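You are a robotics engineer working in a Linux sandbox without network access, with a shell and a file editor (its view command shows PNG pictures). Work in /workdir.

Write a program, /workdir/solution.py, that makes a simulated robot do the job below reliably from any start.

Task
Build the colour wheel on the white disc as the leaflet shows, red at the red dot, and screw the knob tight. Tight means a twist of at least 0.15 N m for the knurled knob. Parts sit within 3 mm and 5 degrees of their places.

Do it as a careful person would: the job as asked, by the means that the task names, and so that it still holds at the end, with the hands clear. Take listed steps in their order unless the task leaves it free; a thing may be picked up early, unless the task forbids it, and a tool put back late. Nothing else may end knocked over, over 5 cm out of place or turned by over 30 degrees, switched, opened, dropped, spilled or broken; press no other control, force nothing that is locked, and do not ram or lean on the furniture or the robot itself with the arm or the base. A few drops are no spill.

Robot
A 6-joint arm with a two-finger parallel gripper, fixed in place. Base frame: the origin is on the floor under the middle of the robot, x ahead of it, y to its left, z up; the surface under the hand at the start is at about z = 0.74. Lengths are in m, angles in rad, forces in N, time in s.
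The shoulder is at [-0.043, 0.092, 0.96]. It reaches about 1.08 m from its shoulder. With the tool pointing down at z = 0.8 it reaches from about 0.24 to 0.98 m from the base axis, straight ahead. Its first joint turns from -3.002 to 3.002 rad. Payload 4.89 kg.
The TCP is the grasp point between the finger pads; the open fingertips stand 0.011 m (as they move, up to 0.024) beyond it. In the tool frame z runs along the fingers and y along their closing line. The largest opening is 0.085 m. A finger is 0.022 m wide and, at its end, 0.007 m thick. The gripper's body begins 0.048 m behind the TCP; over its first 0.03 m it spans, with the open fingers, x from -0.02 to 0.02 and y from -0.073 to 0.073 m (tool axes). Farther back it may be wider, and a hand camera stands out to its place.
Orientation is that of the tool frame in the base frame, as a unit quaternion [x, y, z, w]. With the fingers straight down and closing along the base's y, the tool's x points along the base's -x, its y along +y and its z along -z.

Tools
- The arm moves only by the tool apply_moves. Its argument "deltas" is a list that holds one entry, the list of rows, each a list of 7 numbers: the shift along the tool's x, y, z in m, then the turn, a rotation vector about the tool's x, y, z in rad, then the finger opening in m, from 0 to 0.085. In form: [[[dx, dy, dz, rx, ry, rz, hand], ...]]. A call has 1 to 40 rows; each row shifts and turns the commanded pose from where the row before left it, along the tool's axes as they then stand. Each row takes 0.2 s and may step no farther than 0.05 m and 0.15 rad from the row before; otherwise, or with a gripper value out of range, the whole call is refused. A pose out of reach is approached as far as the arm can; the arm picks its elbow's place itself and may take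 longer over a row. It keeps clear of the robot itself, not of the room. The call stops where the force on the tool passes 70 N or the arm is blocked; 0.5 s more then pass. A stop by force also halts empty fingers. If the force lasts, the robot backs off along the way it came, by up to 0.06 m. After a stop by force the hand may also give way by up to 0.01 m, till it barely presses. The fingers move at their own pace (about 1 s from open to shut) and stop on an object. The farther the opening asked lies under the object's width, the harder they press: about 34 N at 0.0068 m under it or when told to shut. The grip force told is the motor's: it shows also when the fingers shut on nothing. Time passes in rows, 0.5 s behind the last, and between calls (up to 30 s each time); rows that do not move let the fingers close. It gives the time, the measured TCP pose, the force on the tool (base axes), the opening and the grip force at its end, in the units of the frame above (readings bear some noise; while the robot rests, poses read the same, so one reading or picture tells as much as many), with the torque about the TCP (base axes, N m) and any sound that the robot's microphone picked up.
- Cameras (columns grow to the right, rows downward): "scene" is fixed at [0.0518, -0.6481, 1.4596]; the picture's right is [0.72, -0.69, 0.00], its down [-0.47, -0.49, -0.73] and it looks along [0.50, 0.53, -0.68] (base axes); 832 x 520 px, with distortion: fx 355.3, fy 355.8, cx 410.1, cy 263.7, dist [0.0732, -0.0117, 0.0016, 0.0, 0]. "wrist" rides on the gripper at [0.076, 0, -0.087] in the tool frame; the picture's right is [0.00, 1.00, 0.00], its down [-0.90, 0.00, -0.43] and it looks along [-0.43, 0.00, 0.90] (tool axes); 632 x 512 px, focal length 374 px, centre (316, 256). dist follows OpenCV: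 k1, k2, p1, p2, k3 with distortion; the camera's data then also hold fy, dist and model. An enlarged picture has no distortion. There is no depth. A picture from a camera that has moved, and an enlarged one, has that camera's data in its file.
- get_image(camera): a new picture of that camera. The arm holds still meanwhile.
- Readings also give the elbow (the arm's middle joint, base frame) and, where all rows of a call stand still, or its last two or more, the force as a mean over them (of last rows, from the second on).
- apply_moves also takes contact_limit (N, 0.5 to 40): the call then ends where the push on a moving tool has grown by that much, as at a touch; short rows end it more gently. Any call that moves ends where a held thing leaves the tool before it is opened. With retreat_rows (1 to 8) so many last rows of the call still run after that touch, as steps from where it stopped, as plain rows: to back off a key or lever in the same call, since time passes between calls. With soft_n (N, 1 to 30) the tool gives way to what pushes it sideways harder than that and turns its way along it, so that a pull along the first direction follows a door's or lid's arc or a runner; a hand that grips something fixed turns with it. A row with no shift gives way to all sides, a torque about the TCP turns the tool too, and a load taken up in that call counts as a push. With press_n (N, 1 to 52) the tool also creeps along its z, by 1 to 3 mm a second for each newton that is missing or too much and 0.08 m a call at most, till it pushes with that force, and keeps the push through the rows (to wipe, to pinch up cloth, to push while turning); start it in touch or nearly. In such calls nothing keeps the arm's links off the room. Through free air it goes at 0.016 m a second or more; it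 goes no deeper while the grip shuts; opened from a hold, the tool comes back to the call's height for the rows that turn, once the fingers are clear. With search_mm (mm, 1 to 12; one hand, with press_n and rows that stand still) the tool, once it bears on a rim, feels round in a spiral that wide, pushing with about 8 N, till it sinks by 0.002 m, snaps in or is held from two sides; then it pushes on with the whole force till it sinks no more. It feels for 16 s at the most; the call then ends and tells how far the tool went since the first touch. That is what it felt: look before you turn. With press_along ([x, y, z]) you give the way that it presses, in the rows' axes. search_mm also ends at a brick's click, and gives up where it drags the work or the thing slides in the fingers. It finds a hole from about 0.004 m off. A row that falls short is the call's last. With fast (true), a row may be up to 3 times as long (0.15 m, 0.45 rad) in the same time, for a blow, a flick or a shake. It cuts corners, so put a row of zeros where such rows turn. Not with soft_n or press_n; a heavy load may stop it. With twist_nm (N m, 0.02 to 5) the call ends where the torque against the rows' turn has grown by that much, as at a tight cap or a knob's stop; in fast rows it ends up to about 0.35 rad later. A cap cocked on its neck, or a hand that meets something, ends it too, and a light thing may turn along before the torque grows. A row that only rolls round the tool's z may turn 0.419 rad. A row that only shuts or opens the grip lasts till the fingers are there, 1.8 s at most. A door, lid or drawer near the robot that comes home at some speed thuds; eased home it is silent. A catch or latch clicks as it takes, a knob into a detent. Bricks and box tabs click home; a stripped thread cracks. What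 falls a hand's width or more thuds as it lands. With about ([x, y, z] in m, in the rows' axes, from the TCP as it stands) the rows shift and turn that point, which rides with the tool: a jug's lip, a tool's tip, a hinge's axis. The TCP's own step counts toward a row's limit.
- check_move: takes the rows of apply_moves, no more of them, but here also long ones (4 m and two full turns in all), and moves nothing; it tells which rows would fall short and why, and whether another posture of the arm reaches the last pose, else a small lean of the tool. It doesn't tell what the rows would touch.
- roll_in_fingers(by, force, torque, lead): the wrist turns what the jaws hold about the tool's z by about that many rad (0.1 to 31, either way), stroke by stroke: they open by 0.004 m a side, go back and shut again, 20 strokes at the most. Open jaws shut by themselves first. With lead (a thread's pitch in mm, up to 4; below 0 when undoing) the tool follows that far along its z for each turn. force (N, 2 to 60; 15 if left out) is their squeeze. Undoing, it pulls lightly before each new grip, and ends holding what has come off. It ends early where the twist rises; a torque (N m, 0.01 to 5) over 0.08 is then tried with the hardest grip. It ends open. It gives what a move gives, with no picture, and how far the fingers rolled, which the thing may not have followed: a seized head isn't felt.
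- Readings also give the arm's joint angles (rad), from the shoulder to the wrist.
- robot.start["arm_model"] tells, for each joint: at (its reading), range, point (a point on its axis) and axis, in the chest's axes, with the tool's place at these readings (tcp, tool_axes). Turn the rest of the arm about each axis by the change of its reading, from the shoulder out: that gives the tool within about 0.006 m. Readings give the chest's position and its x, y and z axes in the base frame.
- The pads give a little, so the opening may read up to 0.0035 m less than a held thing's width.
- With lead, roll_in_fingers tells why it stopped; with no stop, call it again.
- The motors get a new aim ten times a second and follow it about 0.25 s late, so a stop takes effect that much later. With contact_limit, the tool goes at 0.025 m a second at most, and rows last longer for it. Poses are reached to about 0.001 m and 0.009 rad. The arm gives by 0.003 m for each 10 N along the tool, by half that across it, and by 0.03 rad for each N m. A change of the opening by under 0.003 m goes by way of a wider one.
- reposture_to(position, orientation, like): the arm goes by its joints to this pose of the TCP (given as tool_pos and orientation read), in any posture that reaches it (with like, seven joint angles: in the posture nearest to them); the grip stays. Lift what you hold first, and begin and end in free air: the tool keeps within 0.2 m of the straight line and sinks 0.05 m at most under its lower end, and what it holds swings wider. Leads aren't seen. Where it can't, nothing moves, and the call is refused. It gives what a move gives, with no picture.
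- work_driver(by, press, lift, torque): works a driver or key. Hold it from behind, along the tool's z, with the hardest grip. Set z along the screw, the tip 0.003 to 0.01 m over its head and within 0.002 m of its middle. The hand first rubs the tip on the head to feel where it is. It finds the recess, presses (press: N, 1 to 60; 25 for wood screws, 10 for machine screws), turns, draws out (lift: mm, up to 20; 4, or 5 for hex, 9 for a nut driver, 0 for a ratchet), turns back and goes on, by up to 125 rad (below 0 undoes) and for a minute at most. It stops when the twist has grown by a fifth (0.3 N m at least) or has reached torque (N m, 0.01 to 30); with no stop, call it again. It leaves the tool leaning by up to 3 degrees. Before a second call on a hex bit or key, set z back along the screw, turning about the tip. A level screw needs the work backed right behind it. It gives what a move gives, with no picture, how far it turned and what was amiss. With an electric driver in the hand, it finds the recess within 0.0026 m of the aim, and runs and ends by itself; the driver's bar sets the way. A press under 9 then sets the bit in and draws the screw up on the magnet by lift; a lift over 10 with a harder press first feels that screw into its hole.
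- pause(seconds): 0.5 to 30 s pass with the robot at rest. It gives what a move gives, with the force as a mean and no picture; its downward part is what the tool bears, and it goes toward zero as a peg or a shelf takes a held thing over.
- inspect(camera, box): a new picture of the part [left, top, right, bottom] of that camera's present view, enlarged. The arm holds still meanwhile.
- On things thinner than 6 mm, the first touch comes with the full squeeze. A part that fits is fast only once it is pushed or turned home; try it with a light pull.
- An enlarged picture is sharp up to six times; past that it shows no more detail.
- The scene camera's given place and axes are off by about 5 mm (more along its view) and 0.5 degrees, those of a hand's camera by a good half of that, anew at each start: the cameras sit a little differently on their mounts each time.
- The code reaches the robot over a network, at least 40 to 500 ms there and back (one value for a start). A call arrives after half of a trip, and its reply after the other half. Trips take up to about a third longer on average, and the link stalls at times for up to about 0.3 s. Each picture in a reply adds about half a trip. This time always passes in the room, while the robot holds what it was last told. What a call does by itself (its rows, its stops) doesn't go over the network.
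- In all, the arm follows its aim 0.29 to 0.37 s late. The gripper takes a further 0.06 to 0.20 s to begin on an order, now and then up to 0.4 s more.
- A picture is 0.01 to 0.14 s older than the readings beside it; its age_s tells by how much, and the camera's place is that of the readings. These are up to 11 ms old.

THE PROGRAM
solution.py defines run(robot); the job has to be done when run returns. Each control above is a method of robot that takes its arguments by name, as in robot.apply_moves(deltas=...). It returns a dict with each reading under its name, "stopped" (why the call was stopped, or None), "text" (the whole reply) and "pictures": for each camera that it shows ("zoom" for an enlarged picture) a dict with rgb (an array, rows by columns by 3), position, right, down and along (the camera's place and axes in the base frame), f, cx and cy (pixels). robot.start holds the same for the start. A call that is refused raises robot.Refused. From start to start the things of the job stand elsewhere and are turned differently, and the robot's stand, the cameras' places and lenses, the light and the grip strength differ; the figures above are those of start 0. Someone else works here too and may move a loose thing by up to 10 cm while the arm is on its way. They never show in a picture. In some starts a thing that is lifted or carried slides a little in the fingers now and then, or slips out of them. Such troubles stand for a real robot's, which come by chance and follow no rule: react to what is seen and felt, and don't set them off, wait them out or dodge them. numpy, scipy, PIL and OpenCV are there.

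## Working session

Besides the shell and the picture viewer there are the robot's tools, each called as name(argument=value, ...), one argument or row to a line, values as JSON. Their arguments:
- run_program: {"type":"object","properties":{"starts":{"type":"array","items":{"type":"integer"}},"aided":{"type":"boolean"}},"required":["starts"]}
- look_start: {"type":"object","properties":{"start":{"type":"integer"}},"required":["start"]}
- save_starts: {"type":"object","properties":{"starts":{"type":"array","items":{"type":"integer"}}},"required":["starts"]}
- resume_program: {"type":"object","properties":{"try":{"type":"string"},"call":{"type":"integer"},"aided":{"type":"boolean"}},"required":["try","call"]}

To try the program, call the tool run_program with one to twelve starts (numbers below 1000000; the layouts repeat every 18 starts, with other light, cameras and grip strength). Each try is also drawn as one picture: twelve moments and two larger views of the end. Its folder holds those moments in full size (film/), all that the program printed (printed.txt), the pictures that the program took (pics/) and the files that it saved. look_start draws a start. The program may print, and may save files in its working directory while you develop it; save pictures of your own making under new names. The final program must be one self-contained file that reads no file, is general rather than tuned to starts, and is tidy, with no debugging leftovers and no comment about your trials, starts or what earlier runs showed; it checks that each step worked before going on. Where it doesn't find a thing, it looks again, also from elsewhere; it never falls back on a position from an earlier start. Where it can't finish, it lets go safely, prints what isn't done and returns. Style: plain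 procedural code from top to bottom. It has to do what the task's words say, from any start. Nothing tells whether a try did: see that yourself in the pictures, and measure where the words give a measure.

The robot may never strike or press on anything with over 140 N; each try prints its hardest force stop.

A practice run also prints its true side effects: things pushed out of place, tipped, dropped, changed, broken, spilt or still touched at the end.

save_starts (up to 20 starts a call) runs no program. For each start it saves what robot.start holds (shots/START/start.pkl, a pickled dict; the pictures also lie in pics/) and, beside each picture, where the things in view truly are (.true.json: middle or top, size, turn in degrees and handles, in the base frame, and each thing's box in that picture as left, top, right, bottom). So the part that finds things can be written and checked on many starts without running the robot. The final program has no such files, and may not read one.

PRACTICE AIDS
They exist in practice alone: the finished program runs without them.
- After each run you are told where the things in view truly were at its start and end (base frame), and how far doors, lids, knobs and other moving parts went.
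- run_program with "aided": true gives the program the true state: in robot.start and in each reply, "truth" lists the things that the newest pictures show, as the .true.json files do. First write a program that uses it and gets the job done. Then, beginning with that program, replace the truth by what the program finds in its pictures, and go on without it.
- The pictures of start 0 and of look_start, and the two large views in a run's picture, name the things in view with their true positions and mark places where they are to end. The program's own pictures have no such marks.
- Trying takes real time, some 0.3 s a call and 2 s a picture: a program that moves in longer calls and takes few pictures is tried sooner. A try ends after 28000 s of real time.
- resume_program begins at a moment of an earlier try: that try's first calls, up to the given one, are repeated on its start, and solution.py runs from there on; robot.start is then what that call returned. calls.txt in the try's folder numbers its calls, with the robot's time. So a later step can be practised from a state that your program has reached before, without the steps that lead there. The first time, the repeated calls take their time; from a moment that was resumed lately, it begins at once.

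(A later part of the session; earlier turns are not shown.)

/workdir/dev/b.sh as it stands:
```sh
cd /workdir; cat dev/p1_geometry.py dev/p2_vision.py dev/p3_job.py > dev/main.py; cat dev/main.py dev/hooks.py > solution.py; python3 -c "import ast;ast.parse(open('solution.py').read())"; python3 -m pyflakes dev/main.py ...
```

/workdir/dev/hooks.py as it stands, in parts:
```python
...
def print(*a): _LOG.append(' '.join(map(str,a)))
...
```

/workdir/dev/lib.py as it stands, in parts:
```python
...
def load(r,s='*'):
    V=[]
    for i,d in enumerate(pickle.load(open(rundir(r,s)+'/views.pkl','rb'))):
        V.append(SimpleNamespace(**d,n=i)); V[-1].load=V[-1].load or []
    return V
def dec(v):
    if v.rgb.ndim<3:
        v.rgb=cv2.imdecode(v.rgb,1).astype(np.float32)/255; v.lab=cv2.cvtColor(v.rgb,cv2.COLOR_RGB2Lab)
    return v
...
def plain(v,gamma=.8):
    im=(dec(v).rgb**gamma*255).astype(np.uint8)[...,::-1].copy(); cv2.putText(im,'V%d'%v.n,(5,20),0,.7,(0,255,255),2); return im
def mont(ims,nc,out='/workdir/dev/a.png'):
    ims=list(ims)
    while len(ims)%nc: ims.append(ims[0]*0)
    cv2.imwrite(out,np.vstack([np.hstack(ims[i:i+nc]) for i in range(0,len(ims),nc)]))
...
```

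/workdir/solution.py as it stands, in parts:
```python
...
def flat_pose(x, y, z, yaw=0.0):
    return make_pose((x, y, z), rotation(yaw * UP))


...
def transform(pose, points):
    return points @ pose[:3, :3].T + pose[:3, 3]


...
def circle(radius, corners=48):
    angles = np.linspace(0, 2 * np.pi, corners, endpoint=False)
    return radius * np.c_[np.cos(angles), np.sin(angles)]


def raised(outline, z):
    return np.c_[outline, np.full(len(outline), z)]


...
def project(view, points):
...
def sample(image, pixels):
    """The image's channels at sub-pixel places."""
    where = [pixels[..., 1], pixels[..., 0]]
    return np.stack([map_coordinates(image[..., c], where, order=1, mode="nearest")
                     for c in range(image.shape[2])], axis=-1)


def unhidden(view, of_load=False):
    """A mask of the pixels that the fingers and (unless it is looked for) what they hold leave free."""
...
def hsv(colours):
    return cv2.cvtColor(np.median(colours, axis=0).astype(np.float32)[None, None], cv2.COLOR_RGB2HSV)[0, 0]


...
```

```bash
cd /workdir && cat dev/hooks.py dev/tumble.py dev/drop.py dev/ed.py dev/ev.sh dev/end.py dev/lib.py
```

```text
# ======== development hooks
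import pickle as _pk, time as _time
_L=[]; _J=[None]
import builtins as _b
_LOG=[]
def print(*a): _LOG.append(' '.join(map(str,a)))
def _fmt(v):
    if isinstance(v,np.ndarray) and v.shape==(4,4): return '<%.1f %.1f %.1f y%.1f t%.1f>'%(*(v[:3,3]*1000),np.degrees(yaw_of(v)),np.degrees(tilt_of(v)))
    if isinstance(v,np.ndarray): return str(np.round(v,4)) if v.size<9 else 'arr'
    if isinstance(v,(float,np.floating)): return '%.4f'%v
    if isinstance(v,(tuple,list)): return '('+', '.join(_fmt(a) for a in v)+')'
    if isinstance(v,dict): return '{'+', '.join(k+':'+_fmt(a) for k,a in v.items())+'}'
    if isinstance(v,SimpleNamespace): return 'V%d'%v.n if hasattr(v,'n') else ('leaflet '+_fmt(vars(v)) if hasattr(v,'frame') else '.')
    return str(v)[:150]
_depth=[0]
def _trace(name,pre=False):
    f=globals()[name]
    def g(*a,**k):
        if pre: print('  '*_depth[0]+'>',name,_fmt([x for x in a if isinstance(x,(str,float))]),'t=%.0f'%_J[0].reply['time'] if _J[0] else '')
        _depth[0]+=1
        try: r=f(*a,**k)
        finally: _depth[0]-=1
        if not pre or r is not None: print('  '*_depth[0]+name,_fmt([x for x in a if isinstance(x,(str,float))]),'=',_fmt(r))
        return r
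    globals()[name]=g
for _n in 'calibrate survey fit_part pick_up put_in lay_down locate find_disc tighten press'.split(): _trace(_n,True)
for _n in 'disc_in parts_in find_leaflet fallen_part plan_grip free_spot touch_down'.split(): _trace(_n)
_note=note
def note(job,reply):
    _J[0]=job; r=_note(job,reply)
    extra=[l[:90] for l in reply['text'].split('\n') if not l.startswith(('time','tool_pos','orient','ft_','mean force','width','grasp_f','joint','elbow','chest','stopped in'))]
    if r or extra: print('  '*_depth[0]+'! t=%.0f'%reply['time'],_fmt(job.tool),'F',reply['ft_force'],'w',reply['width'],(r or '')[:110],extra)
    return r
_look=look
def look(job):
    v=_look(job); v.n=len(_L)
    _L.append(dict(rgb=cv2.imencode('.png',(v.rgb*255).round().astype(np.uint8))[1],**{k:getattr(v,k) for k in('tool','opening','camera','focal','centre','lens','load')},mount=job.mount.copy(),
        holding=job.holding,grip=None if job.grip is None else job.grip.copy(),disc=job.disc,fitted=dict(job.fitted),loose=dict(job.loose),leaflet=job.leaflet,truth=job.reply.get('truth')))
    return v
_fit=fit
def fit(views,shape,pose,*a,**k):
    p,ag=_fit(views,shape,pose,*a,**k)
    import sys; who=sys._getframe(1).f_code.co_name
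    if who not in('parts_in','fallen_part','<genexpr>','measure'):
        d=np.linalg.inv(pose)@p
        print('  '*_depth[0]+'fit',who,_fmt(views),_fmt(p),'d',np.round(d[:3,3]*1000,1),np.round(np.degrees(Rotation.from_matrix(d[:3,:3]).as_rotvec()),1),'ag %.2f'%ag, np.round(views[0].mount*1000,1) if k.get('calibrate') else '')
    return p,ag
_let_go=let_go
def let_go(job):
    print('  '*_depth[0]+'let_go',_fmt(np.linalg.inv(job.disc@seat_in_disc(job.holding))@job.tool@job.grip),job.reply['ft_force'],'tool tilt %.1f roll %.0f'%(np.degrees(tilt_of(job.tool)),np.degrees(roll_of(job.tool)))); _let_go(job)
_measure=measure
def measure(view,name,pose,of_load=False):
    p,ag=_measure(view,name,pose,of_load); d=np.linalg.inv(pose)@p
    print('  '*_depth[0]+'measure',name,_fmt(view),_fmt(p),'d',np.round(d[:3,3]*1000,1),np.round(np.degrees(Rotation.from_matrix(d[:3,:3]).as_rotvec()),1),'ag %.2f'%ag)
    return p,ag
_hover=hover
def hover(job,name,height):
    r=_hover(job,name,height)
    if not r: print('  '*_depth[0]+'hover FALSE', job.holding, _fmt(job.grip))
    return r
_sip=seen_in_place
def seen_in_place(job,name,view):
    r=_sip(job,name,view)
    if not r: print('  '*_depth[0]+'NOT seen_in_place',name)
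    return r
_run=run
def run(robot):
    t0=_time.process_time()
    try: _run(robot)
    finally:
        _pk.dump(_L,open('views.pkl','wb')); print('cpu %.0f'%(_time.process_time()-t0),'pictures',len(_L)); open('log.txt','w').write('\n'.join(_LOG)+'\n'); _b.print([l for l in _LOG if l.startswith(('stopped','the wheel'))])

_su=shows_underside; _fake=set()
def shows_underside(view,name,pose):
    if name not in _fake and not on_edge(pose): _fake.add(name); return True
    return _su(view,name,pose)
_loc=locate
def locate(job,name):
    n0=len(_L)
    try: _loc(job,name)
    finally:
        T=[t for v in _L[n0:n0+3] for t in v['truth'] if name in t['name'].split()]
        p=job.loose.get(name)
        print('LOC',name,'V%d-%d'%(n0,len(_L)-1),T and (T[-1]['centre'],T[-1]['tilt']),'found',None if p is None else (np.round(transform(p,.008*UP),3),np.round(p[:3,2],2)))
def _run(robot):
    job = SimpleNamespace(robot=robot, table=TABLE, mount=np.zeros(6), opening=OPEN, holding=None, grip=None,
                          held_width=0.0, disc=None, leaflet=None, area=None, loose={}, fitted={}, failed=[])
    note(job, robot.start); calibrate(job); survey(job)
    st=stations
    globals()['stations']=lambda job:[]
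    for name in _NAMES:
        try:
            for i in range(9):
                direct=pick_up(job,name)
                if not job.holding: continue
                lay_down(job); locate(job,name)
                if direct: print('DONE',name,i); break
        except RuntimeError as e: print('FAILED',name,e)

# ======== development: drop each part during its carry
_dropped={}
_rng=np.random.default_rng()
_bts=bring_to_seat
def bring_to_seat(job,name,height):
    if _dropped.get(name,0)>=_N.get(name,_N['*']): return _bts(job,name,height)
    _dropped[name]=_dropped.get(name,0)+1
    mv=globals()['move']; real=job.robot
    def fake_move(job,*targets,step=0.04,**k):
        if step!=0.03: return mv(job,*targets,step=step,**k)
        lo,hi=_R.get(name,_R['*'])
        ok=[n for n,w in enumerate(targets) if lo<gap(w,job.disc)<hi] or [0]
        i=_rng.choice(ok); hold=job.opening
        class Fake:
            def apply_moves(self,deltas,**k):
                rows=[list(r) for r in deltas[0]]; p=job.aim.copy(); n0=len(rows)-1
                for n,r in enumerate(rows):
                    p=p@make_pose(r[:3],rotation(r[3:6]))
                    if gap(p,targets[i])<.002: n0=n; break
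                rows=rows[:n0+3]
                for r in rows[max(0,n0-1):]: r[6]=job.held_width+.02
                return real.apply_moves(deltas=[rows])
        job.robot=Fake(); mv(job,*targets[:38],step=.03); job.robot=real; job.aim=job.tool
        raise StopIteration
    globals()['move']=fake_move
    try: carry(job,seat_goal(job,name,job.grip,height*UP))
    except StopIteration: pass
    globals()['move']=mv
    if not job.holding: return
    job.opening=job.held_width+.02; set_fingers(job,job.opening)
    z=(job.tool@job.grip)[2,3]-job.table
    h,job.holding=job.holding,None
    v=look_at(job,job.tool[:3,3],.3); r=real.get_image(camera='wrist'); job.holding=h
    for t in r.get('truth',[]):
        if name in t['name'].split(): print('DROP',name,'V%d'%v.n,'from %.0f'%(z*1000),'r=%.0f'%(1000*np.hypot(*(np.array(t['centre'][:2])-job.disc[:2,3]))),t['centre'],'tilt',t['tilt'],t['foot_top_z']); job.grip=np.linalg.inv(job.tool)@flat_pose(*t['centre'])@flat_pose(*_rng.normal(0,.02,2),0); _T[0]=t
    job.opening=0.0
    job.width=0.0
    if _T[0] and _T[0]['tilt']>70 and _STOP: raise RuntimeError('flipped')
_T=[None]; _STOP=True
def sub(s,a,b):
    assert s.count(a)==1,(s.count(a),a); return s.replace(a,b)
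def between(s,a,b,new):
    i=s.index(a); j=s.index(b,i); return s[:i]+new+s[j:]
P1,P2,P3='/workdir/dev/p1_geometry.py','/workdir/dev/p2_vision.py','/workdir/dev/p3_job.py'
# events only: ev.sh RUN
for d in runs/$1_start*; do echo "== $d: $(grep -c . $d/log.txt) lines, $(tail -1 $d/calls.txt), $(tail -1 $d/log.txt)"; grep -v "^time:" $d/log.txt | grep "slipped\|did not\|does not\|FALSE\|NOT seen\|> locate\|> lay_down\|> press\|stopped:\|Trace\|Error\|fallen\|left the\|sound\|thud\|wheel is\|DROP\|> find_disc () t=[1-9]" | grep -v "torque asked" | sed 's/^ *//' | cut -c1-${2:-110} | tr '\n' ';'; echo; done
# end state from the last truth of aided runs
import pickle,glob,sys,numpy as np
from types import SimpleNamespace
N="red orange yellow green teal blue purple pink".split()
w=lambda a,p=360:(a+p/2)%p-p/2
for d in sorted(glob.glob('/workdir/runs/%03d_start*'%int(sys.argv[1]))):
    V=pickle.load(open(d+'/views.pkl','rb')); T={}
    for v in V:
        for t in v['truth'] or []: T[t['name']]=t
    D=T['wheel disc']; e=[];a=[];z=[]
    for k,n in enumerate(N):
        t=T[n+' colour block']; an=np.radians(D['yaw']-90-45*k)
        e.append(1000*np.hypot(t['centre'][0]-D['centre'][0]-.066*np.cos(an),t['centre'][1]-D['centre'][1]-.066*np.sin(an))); a.append(abs(w(t['yaw']-D['yaw']-180+45*k))); z.append(t['centre'][2])
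    P=T['three-armed pointer']; K=T['knurled knob']
    print(d.split('/')[-1],'blocks %.1fmm %.0fdeg z %.3f-%.3f'%(max(e),max(a),min(z),max(z)),'pointer %.0fdeg z %.3f'%(w(P['yaw']-D['yaw'],120),P['centre'][2]),'knob z %.3f'%K['centre'][2],open(d+'/log.txt').read().split('\n')[-3][:60])
exec(open('/workdir/dev/main.py').read())
import pickle,time,glob,sys
def rundir(r,s='*'): return sorted(glob.glob('/workdir/runs/%03d_start%s'%(int(r),s)))[0]
def load(r,s='*'):
    V=[]
    for i,d in enumerate(pickle.load(open(rundir(r,s)+'/views.pkl','rb'))):
        V.append(SimpleNamespace(**d,n=i)); V[-1].load=V[-1].load or []
    return V
def dec(v):
    if v.rgb.ndim<3:
        v.rgb=cv2.imdecode(v.rgb,1).astype(np.float32)/255; v.lab=cv2.cvtColor(v.rgb,cv2.COLOR_RGB2Lab)
    return v
def jobof(v): return SimpleNamespace(table=TABLE,fitted=v.fitted,disc=v.disc,leaflet=getattr(v,'leaflet',None) or SimpleNamespace(frame=flat_pose(5,5,0),width=.4),failed=[],loose=v.loose,holding=v.holding,grip=v.grip,tool=v.tool,mount=v.mount)
def overlay(v,shape,pose,of_load=False,covers=(),sc=3,reach=0.0008,size=None,gamma=.7):
    dec(v); mask=unhidden(v,of_load)
    pts,n,t,ok=find_edges(v,shape,pose,mask,reach)
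    px=project(v,transform(pose,pts))
    im=cv2.resize((v.rgb**gamma*255).astype(np.uint8)[...,::-1],None,fx=sc,fy=sc,interpolation=cv2.INTER_CUBIC)
    f=lambda p:tuple(((p+.5)*sc-.5).round().astype(int).tolist())
    for a,b,o in zip(px,t,ok):
        cv2.circle(im,f(a),2,(0,255,0) if o else (0,0,255),-1)
        if o: cv2.line(im,f(a),f(b),(0,255,255),1)
    if size:
        c=f(project(v,transform(pose,np.array([0,0,shape.level])))); im=cv2.getRectSubPix(im,size,c)
    cv2.putText(im,'V%d'%v.n,(5,20),0,.7,(255,255,255),2)
    return im
def plain(v,gamma=.8):
    im=(dec(v).rgb**gamma*255).astype(np.uint8)[...,::-1].copy(); cv2.putText(im,'V%d'%v.n,(5,20),0,.7,(0,255,255),2); return im
def mont(ims,nc,out='/workdir/dev/a.png'):
    ims=list(ims)
    while len(ims)%nc: ims.append(ims[0]*0)
    cv2.imwrite(out,np.vstack([np.hstack(ims[i:i+nc]) for i in range(0,len(ims),nc)]))
def allv(sh): return np.vstack(sh.loops+sh.solids)
def collect(v,sh,P,reach,covers=(),of_load=False):
    pts,n,t,ok=find_edges(v,sh,P,unhidden(v,of_load),reach)
    A=allv(sh); segs=[];o=0
    for l in sh.loops:
        segs+=[(o+i,o+(i+1)%len(l)) for i in range(len(l))]; o+=len(l)
    for s in sh.solids:
        h=cv2.convexHull(project(v,transform(P,s)).astype(np.float32),returnPoints=False)[:,0]
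        segs+=[(o+h[i],o+h[(i+1)%len(h)]) for i in range(len(h))]; o+=len(s)
    segs=np.array(segs); a=A[segs[:,0]]; d=A[segs[:,1]]-a
    pts,n,t=pts[ok],n[ok],t[ok]
    u=np.clip(((pts[:,None]-a)*d).sum(-1)/(d*d).sum(-1),0,1); dist=np.linalg.norm(a+u[...,None]*d-pts[:,None],axis=-1); j=dist.argmin(1)
    return segs[j],u[np.arange(len(j)),j],n,t
def fit_model(mk,g0,items,reach=.0015):
    # items: (view,pose,of_load)
    ng=len(g0); x=np.zeros(ng+3*len(items))
    def po(x,i): return items[i][1]@flat_pose(x[ng+3*i]*1e-3,x[ng+3*i+1]*1e-3,0,x[ng+3*i+2]*1e-2)
    for r in (reach,reach*.6,reach*.6):
        sh=mk(g0+x[:ng]*1e-3)
        E=[collect(v,sh,po(x,i),r,(),ol) for i,(v,p,ol) in enumerate(items)]
        def res(x):
            A0=allv(mk(g0+x[:ng]*1e-3)); out=[]
            for i,(sg,u,n,t) in enumerate(E):
                A=transform(po(x,i),A0); p=A[sg[:,0]]*(1-u[:,None])+A[sg[:,1]]*u[:,None]
                out.append(((project(items[i][0],p)-t)*n).sum(1))
            return np.r_[np.concatenate(out),.2*x]
        x=least_squares(res,x,loss='cauchy',f_scale=.7,max_nfev=12).x
    return g0+x[:ng]*1e-3,[po(x,i) for i in range(len(items))],np.median(abs(res(x)))
def discshape(job):
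    loops, solids = list(DISC.loops), [BOSS] * ("pointer" not in job.fitted)
    solids += [transform(seat_in_disc(name), PEG) for name in HUES if name not in job.fitted]
    for name, place in job.fitted.items():
        loops += [transform(place, loop) for loop in SHAPES[name].loops]
        solids += bodies(name, place)
    return make_shape(DISC_HEIGHT, DISC_HEIGHT, [], loops, solids)
def resid(v,shape,P,reach=.0006,of_load=False,sc=1.5):
    pts,n,t,ok=find_edges(v,shape,P,unhidden(v,of_load),reach); px=project(v,transform(P,pts))
    im=cv2.resize(plain(v),None,fx=sc,fy=sc)
    for a,b,o in zip(px,t,ok):
        f=lambda p:tuple(((p+.5)*sc-.5).round().astype(int).tolist())
        if o: cv2.line(im,f(a),f(a+(b-a)*10),(0,0,0),1)
        cv2.circle(im,f(a),2,(0,255,0) if o and np.linalg.norm(a-b)<max(.8,pixels_for(v,P,.0005)) else (0,0,255),-1)
    return im
```

```bash
cd /workdir && sh dev/b.sh && cat dev/tumble.py >> solution.py && echo "_NAMES=['knob']" >> solution.py && tail -3 solution.py
```

```text
(no output)
```

run_program(
  starts=[12,0,5],
  aided=true,
)

```text
start 12: the program ran to its end; ended at 697 s after 278 calls; force stops 0; side effects: none; picture: runs/028_start12/film.png
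truly, at the start (base frame, m): wheel disc middle [0.347, 0.719, 0.773], turned 4.0 degrees; red colour block middle [0.522, 0.543, 0.748], turned 72.0 degrees; orange colour block middle [0.151, 0.667, 0.748], turned -15.0 degrees; yellow colour block middle [0.638, 0.852, 0.748], turned 40.0 degrees; green colour block middle [0.127, 0.475, 0.748], turned 32.0 degrees; teal colour block middle [0.388, 0.465, 0.748], turned 81.0 degrees; blue colour block middle [0.062, 0.878, 0.748], turned -80.0 degrees; purple colour block middle [0.017, 0.616, 0.748], turned 92.0 degrees; pink colour block middle [0.568, 0.756, 0.748], turned 171.0 degrees; three-armed pointer middle [0.266, 0.495, 0.747], turned -80.0 degrees; knurled knob middle [0.589, 0.554, 0.748], turned -5.0 degrees
truly, at the end (base frame, m): wheel disc middle [0.347, 0.719, 0.773], turned 4.0 degrees; red colour block middle [0.351, 0.653, 0.77], turned -176.0 degrees; orange colour block middle [0.303, 0.67, 0.77], turned 139.0 degrees; yellow colour block middle [0.281, 0.715, 0.77], turned 94.0 degrees; green colour block middle [0.297, 0.763, 0.77], turned 49.0 degrees; teal colour block middle [0.342, 0.785, 0.77], turned 4.0 degrees; blue colour block middle [0.39, 0.769, 0.77], turned -41.0 degrees; purple colour block middle [0.412, 0.724, 0.77], turned -86.0 degrees; pink colour block middle [0.396, 0.676, 0.77], turned -131.0 degrees; three-armed pointer middle [0.335, 0.725, 0.786], turned -116.0 degrees; knurled knob middle [0.347, 0.719, 0.801], turned 0.0 degrees; leaflet middle [0.345, 0.965, 0.873], turned -1.0 degrees
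['the wheel is built and the knob is tight']

start 0: the program ran to its end; ended at 643 s after 248 calls; force stops 0; side effects: none; picture: runs/028_start0/film.png
truly, at the start (base frame, m): wheel disc middle [0.7, 0.375, 0.773], turned -45.0 degrees; red colour block middle [0.504, 0.168, 0.748], turned 89.0 degrees; orange colour block middle [0.457, 0.469, 0.748], turned -99.0 degrees; yellow colour block middle [0.896, 0.26, 0.748], turned -172.0 degrees; green colour block middle [0.375, 0.538, 0.748], turned 73.0 degrees; teal colour block middle [0.737, 0.152, 0.748], turned 7.0 degrees; blue colour block middle [0.568, 0.614, 0.748], turned -138.0 degrees; purple colour block middle [0.61, 0.516, 0.748], turned -124.0 degrees; pink colour block middle [0.843, 0.087, 0.748], turned -59.0 degrees; three-armed pointer middle [0.455, 0.277, 0.747], turned 49.0 degrees; knurled knob middle [0.618, 0.239, 0.748], turned 113.0 degrees
truly, at the end (base frame, m): wheel disc middle [0.699, 0.375, 0.773], turned -45.0 degrees; red colour block middle [0.653, 0.329, 0.77], turned 135.0 degrees; orange colour block middle [0.633, 0.375, 0.77], turned 90.0 degrees; yellow colour block middle [0.653, 0.422, 0.77], turned 45.0 degrees; green colour block middle [0.699, 0.441, 0.77], turned 0.0 degrees; teal colour block middle [0.746, 0.422, 0.77], turned -45.0 degrees; blue colour block middle [0.765, 0.375, 0.77], turned -89.0 degrees; purple colour block middle [0.746, 0.329, 0.77], turned -135.0 degrees; pink colour block middle [0.699, 0.31, 0.77], turned -180.0 degrees; three-armed pointer middle [0.69, 0.367, 0.786], turned -45.0 degrees; knurled knob middle [0.699, 0.375, 0.801], turned 76.0 degrees; leaflet middle [0.923, 0.489, 0.873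], turned -46.0 degrees
['the wheel is built and the knob is tight']

start 5: the program ran to its end; ended at 802 s after 274 calls; force stops 0; side effects: none; picture: runs/028_start5/film.png
truly, at the start (base frame, m): wheel disc middle [0.746, 0.342, 0.773], turned -50.0 degrees; red colour block middle [0.817, 0.14, 0.748], turned -41.0 degrees; orange colour block middle [0.659, 0.514, 0.748], turned -50.0 degrees; yellow colour block middle [1.025, 0.218, 0.748], turned -54.0 degrees; green colour block middle [0.401, 0.216, 0.748], turned -67.0 degrees; teal colour block middle [0.668, 0.107, 0.748], turned 65.0 degrees; blue colour block middle [0.561, 0.62, 0.748], turned 84.0 degrees; purple colour block middle [0.494, 0.497, 0.748], turned 71.0 degrees; pink colour block middle [0.919, 0.11, 0.748], turned -123.0 degrees; three-armed pointer middle [0.538, 0.223, 0.747], turned 44.0 degrees; knurled knob middle [0.652, 0.199, 0.748], turned 180.0 degrees
truly, at the end (base frame, m): wheel disc middle [0.746, 0.341, 0.773], turned -50.0 degrees; red colour block middle [0.695, 0.299, 0.77], turned 130.0 degrees; orange colour block middle [0.68, 0.347, 0.77], turned 85.0 degrees; yellow colour block middle [0.703, 0.392, 0.77], turned 40.0 degrees; green colour block middle [0.752, 0.407, 0.77], turned -5.0 degrees; teal colour block middle [0.796, 0.384, 0.77], turned -50.0 degrees; blue colour block middle [0.811, 0.336, 0.77], turned -95.0 degrees; purple colour block middle [0.788, 0.291, 0.77], turned -140.0 degrees; pink colour block middle [0.74, 0.276, 0.77], turned 175.0 degrees; three-armed pointer middle [0.758, 0.337, 0.786], turned 70.0 degrees; knurled knob middle [0.746, 0.341, 0.801], turned -173.0 degrees; leaflet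 middle [0.925, 0.529, 0.873], turned -45.0 degrees; thumb nut middle [1.025, 0.042, 0.748], turned -45.0 degrees
['the wheel is built and the knob is tight']
```

```bash
cd /workdir && echo "true" >> dev/b.sh && python3 dev/end.py 28 && sh dev/ev.sh 028 && python3 - <<'E'
import json,glob,collections
C=collections.defaultdict(list)
for f in glob.glob('shots/*/pics/*.true.json'):
    s=int(f.split('/')[1]); d=json.load(open(f))
    T=d if isinstance(d,list) else d.get('things',d)
    for t in T:
        if 'block' not in t['name']: C[t['name']].append((s,t.get('size')))
for k,v in C.items(): print(k,len(v),sorted(set(s for s,_ in v))[:20] if len(v)<60 else '',v[0][1])
E
```

```text
028_start0 blocks 1.0mm 1deg z 0.770-0.770 pointer 0deg z 0.786 knob z 0.801 the wheel is built and the knob is tight
028_start12 blocks 1.1mm 0deg z 0.770-0.770 pointer 0deg z 0.786 knob z 0.801 the wheel is built and the knob is tight
028_start5 blocks 1.1mm 0deg z 0.770-0.770 pointer 0deg z 0.786 knob z 0.801 the wheel is built and the knob is tight
== runs/028_start0: 160 lines, 248 643.2 s apply_moves, cpu 44 pictures 42
> press () t=184;the wheel is built and the knob is tight;
== runs/028_start12: 171 lines, 278 697.1 s apply_moves, cpu 46 pictures 44
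> press () t=143;> lay_down () t=171;> locate (yellow) t=182;the wheel is built and the knob is tight;
== runs/028_start5: 176 lines, 274 801.5 s apply_moves, cpu 47 pictures 44
> press () t=165;> lay_down () t=202;> locate (yellow) t=215;> press () t=312;the wheel is built and the knob is tight;
wheel disc 156  [0.232, 0.232, 0.066]
three-armed pointer 156  [0.09, 0.078, 0.014]
knurled knob 156  [0.028, 0.028, 0.016]
brass spacer 44 [1, 13, 14, 17, 19, 20, 26, 33, 34, 35, 44, 49, 50, 55, 67, 72, 73] [0.019, 0.024, 0.012]
thumb nut 8 [13, 35, 44, 49] [0.026, 0.026, 0.016]
leaflet 4 [2, 13] [0.42, 0.193, 0.265]
```

```bash
cd /workdir && python3 - <<'E'
exec(open('dev/lib.py').read())
import json
ims=[]
for d in sorted(glob.glob('runs/0*_start*')):
    try: V=pickle.load(open(d+'/views.pkl','rb'))
    except Exception: continue
    seen={}
    for i,v in enumerate(V):
        for t in (v.get('truth') or []):
            if t['name'] in('thumb nut','brass spacer'): seen.setdefault(t['name'],[]).append(i)
    if 'thumb nut' in seen: print(d,seen['thumb nut'][:10])
print(sorted(set(t['name'] for d in glob.glob('runs/0[12]*_start*/views.pkl') for v in pickle.load(open(d,'rb')) for t in (v.get('truth') or []))))
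E
```

```text
runs/011_start0 [1, 2, 3, 5, 9, 11, 13, 14, 24, 25]
runs/012_start0 [3, 3, 4, 4, 6, 10, 11, 14, 15, 15]
runs/012_start1 [3, 3, 4, 4, 6, 10, 10, 11, 12, 15]
runs/012_start2 [3, 3, 4, 4, 6, 6, 9, 9, 10, 11]
runs/012_start3 [3, 3, 4, 6, 6, 10, 11, 14, 16, 17]
runs/015_start0 [3, 3, 4, 4, 6, 10, 11, 12, 13, 14]
runs/015_start2 [3, 3, 4, 4, 6, 6, 9, 9, 10, 11]
runs/017_start3 [3, 3, 4, 6, 6, 10, 11, 14, 16, 17]
runs/017_start4 [3, 3, 4, 4, 6, 9, 9, 10, 11, 14]
runs/017_start5 [3, 3, 4, 4, 6, 10, 11, 12, 15, 16]
runs/017_start6 [3, 3, 4, 4, 8, 9, 11, 12, 12, 13]
runs/017_start7 [3, 3, 4, 4, 6, 9, 9, 10, 11, 14]
runs/017_start8 [3, 3, 4, 6, 10, 11, 12, 15, 16, 16]
runs/018_start10 [3, 3, 4, 9, 9, 10, 10, 11, 12, 13]
runs/018_start11 [3, 3, 4, 4, 9, 9, 10, 10, 11, 11]
runs/018_start12 [3, 3, 4, 4, 9, 10, 10]
runs/018_start13 [3, 3, 4, 4, 9, 10, 10, 11, 12, 13]
runs/018_start14 [3, 3, 4, 4, 9, 10, 10, 11, 11, 12]
runs/018_start15 [3, 3, 4, 9, 10, 10, 11, 11, 12, 17]
runs/018_start16 [1, 3, 3, 4, 4, 9, 10, 10, 11, 11]
runs/018_start17 [3, 3, 4, 8, 8, 9, 14, 15, 15, 16]
runs/018_start9 [3, 3, 4, 9, 10, 10, 11, 11, 17, 17]
runs/019_start0 [3, 3, 4, 4, 9, 10, 10, 15, 16, 17]
runs/019_start11 [3, 3, 4, 4, 9, 9, 10, 10, 11, 11]
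runs/019_start12 [3, 3, 4, 4, 9, 10, 10, 11, 12, 13]
runs/020_start0 [3, 3, 4, 4, 9, 10, 10, 17, 18, 24]
runs/020_start11 [3, 3, 4, 4, 9, 9, 10, 10, 11, 11]
runs/020_start12 [3, 3, 4, 4, 9, 10, 10, 11, 12, 13]
runs/022_start18 [3, 3, 4, 4, 9, 10, 10, 12, 13, 18]
runs/023_start19 [3, 3, 4, 4, 9, 10, 10, 11, 11, 12]
runs/023_start20 [3, 3, 4, 9, 9, 10, 10, 11, 11, 12]
runs/023_start21 [3, 3, 4, 9, 9, 10, 10, 11, 12, 15]
runs/023_start22 [3, 3, 4, 4, 9, 10, 10, 11, 11, 12]
runs/023_start23 [3, 3, 4, 4, 9, 10, 10, 11, 12, 13]
runs/023_start24 [3, 3, 4, 4, 9, 10, 10, 11, 11, 12]
runs/023_start25 [3, 3, 4, 4, 9, 10, 10, 11, 11, 12]
runs/023_start26 [3, 3, 4, 4, 9, 10, 10, 11, 12, 13]
runs/024_start19 [3, 3, 4, 4, 9, 10, 10, 12, 13, 14]
runs/025_start19 [3, 3, 4, 4, 9, 10, 10]
runs/026_start15 [3, 3, 4, 9, 10, 15, 16, 16]
runs/026_start19 [3, 3, 4, 4, 9, 10, 10, 12, 13, 14]
runs/026_start22 [3, 3, 4, 4, 9, 10, 10, 12, 13, 14]
runs/026_start24 [3, 3, 4, 4, 9, 10, 10]
runs/027_start0 [3, 3, 4, 4, 9, 10, 10, 48, 49, 51]
runs/027_start12 [3, 3, 4, 4, 9, 10, 10, 11, 12, 13]
runs/028_start0 [3, 3, 4, 4, 9, 10, 10, 12, 13, 16]
runs/028_start12 [3, 3, 4, 4, 9, 10, 10, 11, 12, 13]
runs/028_start5 [3, 3, 4, 4, 9, 10, 10, 11, 12, 13]
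['blue colour block', 'brass spacer', 'green colour block', 'knurled knob', 'leaflet', 'orange colour block', 'pink colour block', 'pressure block', 'purple colour block', 'red colour block', 'teal colour block', 'three-armed pointer', 'thumb nut', 'wheel disc', 'yellow colour block']
```

```bash
cd /workdir && python3 - <<'E'
exec(open('dev/lib.py').read())
V=load(28,5)
for i in (3,4,6,9,10,11):
    print(i,[(t['name'],t['centre']) for t in V[i].truth if 'colour' not in t['name']])
mont([plain(V[i]) for i in (6,7,9,10)],2)
E
```

```text
3 [('wheel disc', [0.746, 0.342, 0.773]), ('three-armed pointer', [0.538, 0.223, 0.747]), ('knurled knob', [0.652, 0.199, 0.748]), ('leaflet', [0.925, 0.529, 0.873]), ('thumb nut', [1.025, 0.042, 0.748]), ('pressure block', [0.976, -0.007, 0.747]), ('brass spacer', [0.93, -0.053, 0.746]), ('thumb nut', [1.068, 0.0, 0.748])]
4 [('wheel disc', [0.746, 0.342, 0.773]), ('three-armed pointer', [0.538, 0.223, 0.747]), ('knurled knob', [0.652, 0.199, 0.748]), ('leaflet', [0.925, 0.529, 0.873]), ('thumb nut', [1.025, 0.042, 0.748]), ('pressure block', [0.976, -0.007, 0.747]), ('brass spacer', [0.93, -0.053, 0.746]), ('thumb nut', [1.068, 0.0, 0.748])]
6 [('wheel disc', [0.746, 0.342, 0.773]), ('three-armed pointer', [0.538, 0.223, 0.747]), ('knurled knob', [0.652, 0.199, 0.748])]
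9 [('wheel disc', [0.746, 0.342, 0.773]), ('three-armed pointer', [0.538, 0.223, 0.747]), ('knurled knob', [0.652, 0.199, 0.748]), ('pressure block', [0.976, -0.007, 0.747]), ('brass spacer', [0.93, -0.053, 0.746]), ('thumb nut', [1.025, 0.042, 0.748]), ('pressure block', [1.018, -0.049, 0.747]), ('brass spacer', [0.972, -0.095, 0.746])]
10 [('wheel disc', [0.746, 0.342, 0.773]), ('three-armed pointer', [0.538, 0.223, 0.747]), ('knurled knob', [0.652, 0.199, 0.748]), ('thumb nut', [1.025, 0.042, 0.748]), ('pressure block', [0.976, -0.007, 0.747]), ('brass spacer', [0.93, -0.053, 0.746]), ('thumb nut', [1.068, 0.0, 0.748]), ('pressure block', [1.018, -0.049, 0.747])]
11 [('wheel disc', [0.746, 0.342, 0.773]), ('three-armed pointer', [0.538, 0.223, 0.747]), ('knurled knob', [0.652, 0.199, 0.748]), ('pressure block', [0.976, -0.007, 0.747]), ('brass spacer', [0.93, -0.053, 0.746]), ('thumb nut', [1.025, 0.042, 0.748]), ('pressure block', [1.018, -0.049, 0.747]), ('brass spacer', [0.972, -0.095, 0.746])]
```

View /workdir/dev/a.png

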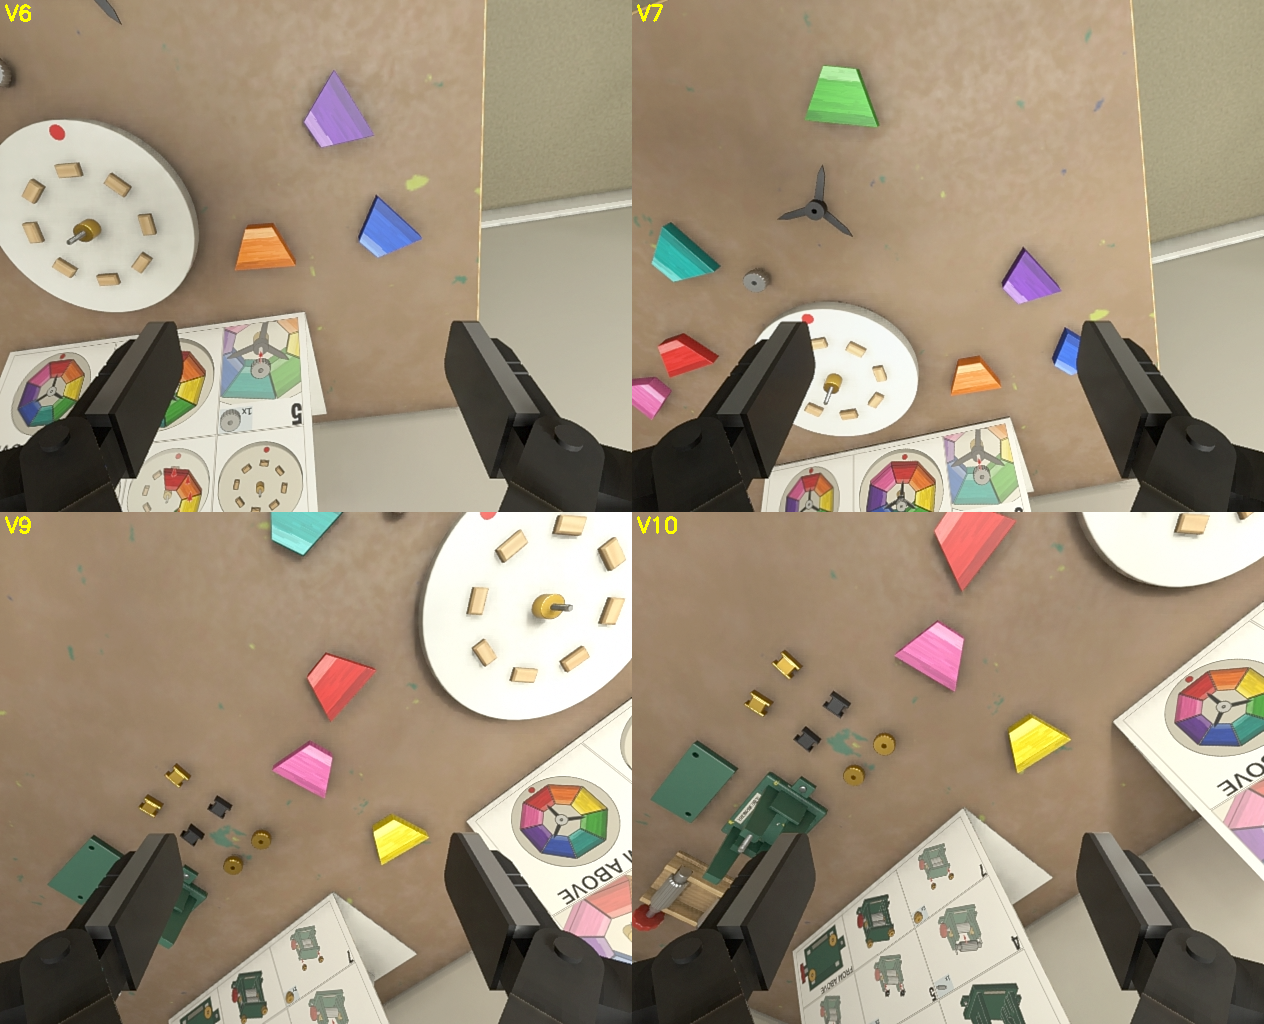

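```bash
cd /workdir && cat > dev/t13.py <<'E'
exec(open('dev/lib.py').read())
rows=[]
for d in sorted(glob.glob('runs/01[78]_start*')+glob.glob('runs/02[2-8]_start*')):
    V=[SimpleNamespace(**x,n=i) for i,x in enumerate(pickle.load(open(d+'/views.pkl','rb')))]
    T={}
    for v in V[:12]:
        for t in v.truth or []:
            if t['name'] in('thumb nut','knurled knob'): T[(t['name'],tuple(t['centre']))]=t
    out={'thumb nut':[],'knurled knob':[]}
    for v in V[5:11]:
        v.load=[]; dec(v); m=unhidden(v)
        for (n,c),t in T.items():
            pose=flat_pose(c[0],c[1],.74); top=raised(circle(.008,16),.016); px=project(v,transform(pose,top))
            if (sample(m[...,None],px)[:,0]>0).all() and (px>2).all() and (px<[630,510]).all(): out[n].append(hsv(sample(v.rgb,px))[1])
    print(d[5:],{k:(round(float(min(x)),2),round(float(max(x)),2)) for k,x in out.items() if x})
E
python3 dev/t13.py; sh dev/b.sh; cat dev/tumble.py >> solution.py; echo "_NAMES=['knob']" >> solution.py; tail -1 solution.py
```

```text
017_start3 {'thumb nut': (0.75, 0.76), 'knurled knob': (0.0, 0.11)}
017_start4 {'thumb nut': (0.78, 0.79), 'knurled knob': (0.03, 0.11)}
017_start5 {'thumb nut': (0.75, 0.78), 'knurled knob': (0.01, 0.08)}
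017_start6 {'knurled knob': (0.13, 0.15)}
017_start7 {'thumb nut': (0.78, 0.79), 'knurled knob': (0.06, 0.12)}
017_start8 {'thumb nut': (0.73, 0.75), 'knurled knob': (0.0, 0.04)}
018_start10 {'thumb nut': (0.75, 0.78), 'knurled knob': (0.04, 0.11)}
018_start11 {'thumb nut': (0.68, 0.74), 'knurled knob': (0.09, 0.12)}
018_start12 {'thumb nut': (0.8, 0.83), 'knurled knob': (0.13, 0.21)}
018_start13 {'thumb nut': (0.73, 0.78), 'knurled knob': (0.02, 0.1)}
018_start14 {'thumb nut': (0.77, 0.81), 'knurled knob': (0.09, 0.2)}
018_start15 {'thumb nut': (0.76, 0.79), 'knurled knob': (0.0, 0.16)}
018_start16 {'thumb nut': (0.74, 0.78), 'knurled knob': (0.0, 0.09)}
018_start17 {'thumb nut': (0.78, 0.78), 'knurled knob': (0.08, 0.1)}
018_start9 {'thumb nut': (0.76, 0.77), 'knurled knob': (0.04, 0.17)}
022_start18 {'thumb nut': (0.73, 0.78), 'knurled knob': (0.02, 0.08)}
023_start19 {'thumb nut': (0.78, 0.82), 'knurled knob': (0.01, 0.19)}
023_start20 {'thumb nut': (0.76, 0.82), 'knurled knob': (0.08, 0.13)}
023_start21 {'thumb nut': (0.73, 0.78), 'knurled knob': (0.03, 0.08)}
023_start22 {'thumb nut': (0.74, 0.81), 'knurled knob': (0.07, 0.15)}
023_start23 {'thumb nut': (0.76, 0.81), 'knurled knob': (0.0, 0.12)}
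023_start24 {'thumb nut': (0.77, 0.81), 'knurled knob': (0.06, 0.19)}
023_start25 {'thumb nut': (0.71, 0.76), 'knurled knob': (0.0, 0.07)}
023_start26 {'thumb nut': (0.76, 0.79), 'knurled knob': (0.0, 0.13)}
024_start19 {'thumb nut': (0.79, 0.82), 'knurled knob': (0.01, 0.19)}
025_start19 {'thumb nut': (0.78, 0.82), 'knurled knob': (0.01, 0.2)}
026_start15 {'knurled knob': (0.16, 0.16)}
026_start19 {'thumb nut': (0.78, 0.81), 'knurled knob': (0.0, 0.2)}
026_start22 {'thumb nut': (0.74, 0.8), 'knurled knob': (0.05, 0.15)}
026_start24 {'thumb nut': (0.77, 0.81), 'knurled knob': (0.05, 0.19)}
027_start0 {'thumb nut': (0.71, 0.76), 'knurled knob': (0.01, 0.04)}
027_start12 {'thumb nut': (0.8, 0.84), 'knurled knob': (0.12, 0.21)}
028_start0 {'thumb nut': (0.71, 0.76), 'knurled knob': (0.01, 0.04)}
028_start12 {'thumb nut': (0.8, 0.84), 'knurled knob': (0.12, 0.21)}
028_start5 {'thumb nut': (0.73, 0.78), 'knurled knob': (0.02, 0.08)}
_NAMES=['knob']
```

run_program(
  starts=[12,0,5],
  aided=true,
)

```text
start 12: the program ran to its end; ended at 145 s after 65 calls; force stops 0; side effects: none; picture: runs/029_start12/film.png
truly, at the start (base frame, m): wheel disc middle [0.347, 0.719, 0.773], turned 4.0 degrees; red colour block middle [0.522, 0.543, 0.748], turned 72.0 degrees; orange colour block middle [0.151, 0.667, 0.748], turned -15.0 degrees; yellow colour block middle [0.638, 0.852, 0.748], turned 40.0 degrees; green colour block middle [0.127, 0.475, 0.748], turned 32.0 degrees; teal colour block middle [0.388, 0.465, 0.748], turned 81.0 degrees; blue colour block middle [0.062, 0.878, 0.748], turned -80.0 degrees; purple colour block middle [0.017, 0.616, 0.748], turned 92.0 degrees; pink colour block middle [0.568, 0.756, 0.748], turned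 171.0 degrees; three-armed pointer middle [0.266, 0.495, 0.747], turned -80.0 degrees; knurled knob middle [0.589, 0.554, 0.748], turned -5.0 degrees
truly, at the end (base frame, m): wheel disc middle [0.344, 0.661, 0.773], turned 2.0 degrees; red colour block middle [0.522, 0.543, 0.748], turned 72.0 degrees; orange colour block middle [0.151, 0.667, 0.748], turned -15.0 degrees; yellow colour block middle [0.638, 0.852, 0.748], turned 40.0 degrees; green colour block middle [0.127, 0.475, 0.748], turned 32.0 degrees; teal colour block middle [0.388, 0.465, 0.748], turned 81.0 degrees; blue colour block middle [0.062, 0.878, 0.748], turned -80.0 degrees; purple colour block middle [0.017, 0.616, 0.748], turned 92.0 degrees; pink colour block middle [0.568, 0.756, 0.748], turned 171.0 degrees; three-armed pointer middle [0.266, 0.495, 0.747], turned -80.0 degrees; knurled knob middle [0.624, 0.618, 0.754], turned 62.0 degrees; pressure block middle [0.745, 0.635, 0.747], turned 4.0 degrees; brass spacer middle [0.745, 0.57, 0.746], turned -5.0 degrees; thumb nut middle [0.745, 0.705, 0.748], turned 0.0 degrees; pressure block middle [0.805, 0.635, 0.747], turned -4.0 degrees; brass spacer middle [0.805, 0.57, 0.746], turned 5.0 degrees
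[]

start 0: the program ran to its end; ended at 108 s after 48 calls; force stops 0; side effects: none; picture: runs/029_start0/film.png
truly, at the start (base frame, m): wheel disc middle [0.7, 0.375, 0.773], turned -45.0 degrees; red colour block middle [0.504, 0.168, 0.748], turned 89.0 degrees; orange colour block middle [0.457, 0.469, 0.748], turned -99.0 degrees; yellow colour block middle [0.896, 0.26, 0.748], turned -172.0 degrees; green colour block middle [0.375, 0.538, 0.748], turned 73.0 degrees; teal colour block middle [0.737, 0.152, 0.748], turned 7.0 degrees; blue colour block middle [0.568, 0.614, 0.748], turned -138.0 degrees; purple colour block middle [0.61, 0.516, 0.748], turned -124.0 degrees; pink colour block middle [0.843, 0.087, 0.748], turned -59.0 degrees; three-armed pointer middle [0.455, 0.277, 0.747], turned 49.0 degrees; knurled knob middle [0.618, 0.239, 0.748], turned 113.0 degrees
truly, at the end (base frame, m): wheel disc middle [0.7, 0.375, 0.773], turned -45.0 degrees; red colour block middle [0.504, 0.168, 0.748], turned 89.0 degrees; orange colour block middle [0.457, 0.469, 0.748], turned -99.0 degrees; yellow colour block middle [0.896, 0.26, 0.748], turned -172.0 degrees; green colour block middle [0.375, 0.538, 0.748], turned 73.0 degrees; teal colour block middle [0.737, 0.152, 0.748], turned 7.0 degrees; blue colour block middle [0.568, 0.614, 0.748], turned -138.0 degrees; purple colour block middle [0.61, 0.516, 0.748], turned -124.0 degrees; pink colour block middle [0.843, 0.087, 0.748], turned -59.0 degrees; three-armed pointer middle [0.455, 0.277, 0.747], turned 49.0 degrees; knurled knob middle [0.625, 0.128, 0.754], turned 110.0 degrees; brass spacer middle [0.894, -0.017, 0.746], turned -50.0 degrees; pressure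 block middle [0.94, 0.029, 0.747], turned -41.0 degrees; brass spacer middle [0.937, -0.06, 0.746], turned -40.0 degrees; thumb nut middle [0.99, 0.078, 0.748], turned -45.0 degrees; pressure block middle [0.983, -0.014, 0.747], turned -49.0 degrees
[]

start 5: the program ran to its end; ended at 132 s after 50 calls; force stops 0; side effects: none; picture: runs/029_start5/film.png
truly, at the start (base frame, m): wheel disc middle [0.746, 0.342, 0.773], turned -50.0 degrees; red colour block middle [0.817, 0.14, 0.748], turned -41.0 degrees; orange colour block middle [0.659, 0.514, 0.748], turned -50.0 degrees; yellow colour block middle [1.025, 0.218, 0.748], turned -54.0 degrees; green colour block middle [0.401, 0.216, 0.748], turned -67.0 degrees; teal colour block middle [0.668, 0.107, 0.748], turned 65.0 degrees; blue colour block middle [0.561, 0.62, 0.748], turned 84.0 degrees; purple colour block middle [0.494, 0.497, 0.748], turned 71.0 degrees; pink colour block middle [0.919, 0.11, 0.748], turned -123.0 degrees; three-armed pointer middle [0.538, 0.223, 0.747], turned 44.0 degrees; knurled knob middle [0.652, 0.199, 0.748], turned 180.0 degrees
truly, at the end (base frame, m): wheel disc middle [0.746, 0.342, 0.773], turned -50.0 degrees; red colour block middle [0.817, 0.14, 0.748], turned -41.0 degrees; orange colour block middle [0.659, 0.514, 0.748], turned -50.0 degrees; yellow colour block middle [1.025, 0.218, 0.748], turned -54.0 degrees; green colour block middle [0.401, 0.216, 0.748], turned -67.0 degrees; teal colour block middle [0.668, 0.107, 0.748], turned 65.0 degrees; blue colour block middle [0.561, 0.62, 0.748], turned 84.0 degrees; purple colour block middle [0.494, 0.497, 0.748], turned 71.0 degrees; pink colour block middle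 [0.919, 0.11, 0.748], turned -123.0 degrees; three-armed pointer middle [0.538, 0.223, 0.747], turned 44.0 degrees; knurled knob middle [0.491, 0.364, 0.754], turned -99.0 degrees
[]
```

```bash
cd /workdir && for s in 12 0 5; do echo == $s; sed -n '/> pick_up/,$p' runs/029_start$s/log.txt | grep -v "^time" | cut -c1-200 | head -40; done
```

```text
== 12
> pick_up (knob) t=76
  plan_grip (knob) = ((0, (0, 0), 0.5236, 0.0275, 0.0400, 0.0030, True), 0.0000, True)
  measure knob V16 <588.9 553.6 739.9 y0.0 t0.0> d [-0.6 -0.   0. ] [0. 0. 0.] ag 0.82
the knob part lies upside down
  plan_grip (knob) = ((0, (0, 0), 5.7596, 0.0275, 0.0400, 0.0030, True), -0.7854, False)
pick_up (knob) = False
> lay_down () t=114
  free_spot () = <605.8 630.1 762.5 y151.6 t47.9>
  ! t=124 <605.9 629.5 764.3 y151.9 t47.9> F [-0.2, 0.1, 0.5] w 0.0281 stopped in row 11: the force on the tool changed by as much as was asked; the commanded pose now lies on the r []
  let_go <46.9 271.8 -38.2 y-24.6 t86.8> [-0.2, 0.1, 0.5] tool tilt 47.9 roll 80
> locate (knob) t=128
  parts_in (0.2800) = {pink:<568.4 756.1 739.9 y170.9 t0.0>}
  parts_in (0.2800) = {red:<521.7 542.5 739.9 y72.4 t0.0>}
  parts_in (0.2800) = {pink:<567.8 756.9 739.9 y170.9 t0.0>, red:<521.4 543.3 739.9 y72.6 t0.0>}
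  fallen_part (knob) = None
LOC knob V17-19 ([0.624, 0.618, 0.754], 90) found None
FAILED knob the knob part was not found
cpu 44 pictures 20
== 0
> pick_up (knob) t=45
  plan_grip (knob) = ((0, (0, 0), 0.5236, 0.0275, 0.0400, 0.0030, True), 0.0000, True)
  measure knob V11 <617.9 239.0 739.9 y0.0 t0.0> d [ 0.2 -0.3  0. ] [0. 0. 0.] ag 0.90
the knob part lies upside down
  plan_grip (knob) = ((0, (0, 0), 0.5236, 0.0275, 0.0400, 0.0030, True), -0.7854, False)
pick_up (knob) = False
> lay_down () t=78
  free_spot () = <603.7 123.1 763.3 y-160.1 t47.9>
  ! t=88 <605.4 123.4 764.1 y-159.6 t47.7> F [0.2, 0.2, 1.0] w 0.0276 stopped in row 11: the force on the tool changed by as much as was asked; the commanded pose now lies on the r []
  let_go <233.8 116.5 -39.2 y-118.8 t87.5> [0.2, 0.2, 1.0] tool tilt 47.7 roll -32
> locate (knob) t=91
  parts_in (0.2800) = {teal:<737.8 151.6 739.9 y7.3 t0.0>, pink:<844.1 86.8 739.9 y-59.1 t0.0>}
  parts_in (0.2800) = {teal:<737.5 151.0 739.9 y7.3 t0.0>, red:<503.3 167.3 739.9 y89.4 t0.0>}
  parts_in (0.2800) = {teal:<737.2 151.6 739.9 y7.2 t0.0>, red:<503.3 168.2 739.9 y89.4 t0.0>}
  fallen_part (knob) = None
LOC knob V12-14 ([0.625, 0.128, 0.754], 90) found None
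FAILED knob the knob part was not found
cpu 48 pictures 15
== 5
> pick_up (knob) t=56
  plan_grip (knob) = ((0, (0, 0), 0.0000, 0.0275, 0.0400, 0.0030, True), 0.0000, True)
  measure knob V11 <652.3 198.8 739.9 y0.0 t0.0> d [0.2 0.  0. ] [0. 0. 0.] ag 0.94
the knob part lies upside down
  plan_grip (knob) = ((0, (0, 0), 5.7596, 0.0275, 0.0400, 0.0030, True), -0.7854, False)
pick_up (knob) = False
> lay_down () t=96
  free_spot () = <469.2 368.9 762.6 y171.6 t47.9>
  ! t=108 <470.3 370.2 764.2 y171.0 t47.9> F [0.0, 0.1, 0.8] w 0.0279 stopped in row 11: the force on the tool changed by as much as was asked; the commanded pose now lies on the r []
  let_go <186.1 -188.7 -38.3 y46.1 t87.2> [0.0, 0.1, 0.8] tool tilt 47.9 roll 52
> locate (knob) t=112
  parts_in (0.2800) = {pointer:<528.8 232.4 739.9 y73.6 t0.0>, purple:<494.0 497.5 739.9 y70.6 t0.0>, orange:<659.5 514.6 739.9 y-49.8 t0.0>}
  parts_in (0.2800) = {purple:<494.2 497.2 739.9 y70.5 t0.0>, pointer:<529.3 231.9 739.9 y73.7 t0.0>, green:<401.4 214.7 739.9 y-67.4 t0.0>}
  parts_in (0.2800) = {orange:<654.0 504.4 739.9 y-49.3 t0.0>, green:<400.7 215.8 739.9 y-67.5 t0.0>, purple:<493.6 497.7 739.9 y70.6 t0.0>}
  fallen_part (knob) = None
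LOC knob V12-14 ([0.491, 0.364, 0.754], 90) found None
FAILED knob the knob part was not found
cpu 44 pictures 15
```

```bash
cd /workdir && cat > dev/t14.py <<'E'
exec(open('dev/lib.py').read())
ims=[]
for s,ids in ((12,(17,18,19)),(0,(12,13,14)),(5,(12,13,14))):
    V=load(29,s)
    for i in ids:
        v=dec(V[i]); t=[t for t in v.truth if t['name']=='knurled knob'][0]
        c=project(v,np.array(t['centre']))
        im=cv2.getRectSubPix(plain(v),(100,80),tuple(map(float,c))); ims.append(cv2.resize(im,None,fx=4,fy=4,interpolation=cv2.INTER_CUBIC))
    print(t)
mont(ims,3)
E
python3 dev/t14.py
```

```text
{'name': 'knurled knob', 'centre': [0.624, 0.618, 0.754], 'size': [0.028, 0.028, 0.016], 'yaw': 62.0, 'tilt': 90, 'foot_top_z': [0.736, 0.771]}
{'name': 'knurled knob', 'centre': [0.625, 0.128, 0.754], 'size': [0.028, 0.028, 0.016], 'yaw': 110.0, 'tilt': 90, 'foot_top_z': [0.736, 0.773]}
{'name': 'knurled knob', 'centre': [0.491, 0.364, 0.754], 'size': [0.028, 0.028, 0.016], 'yaw': -99.0, 'tilt': 90, 'foot_top_z': [0.737, 0.771]}
```

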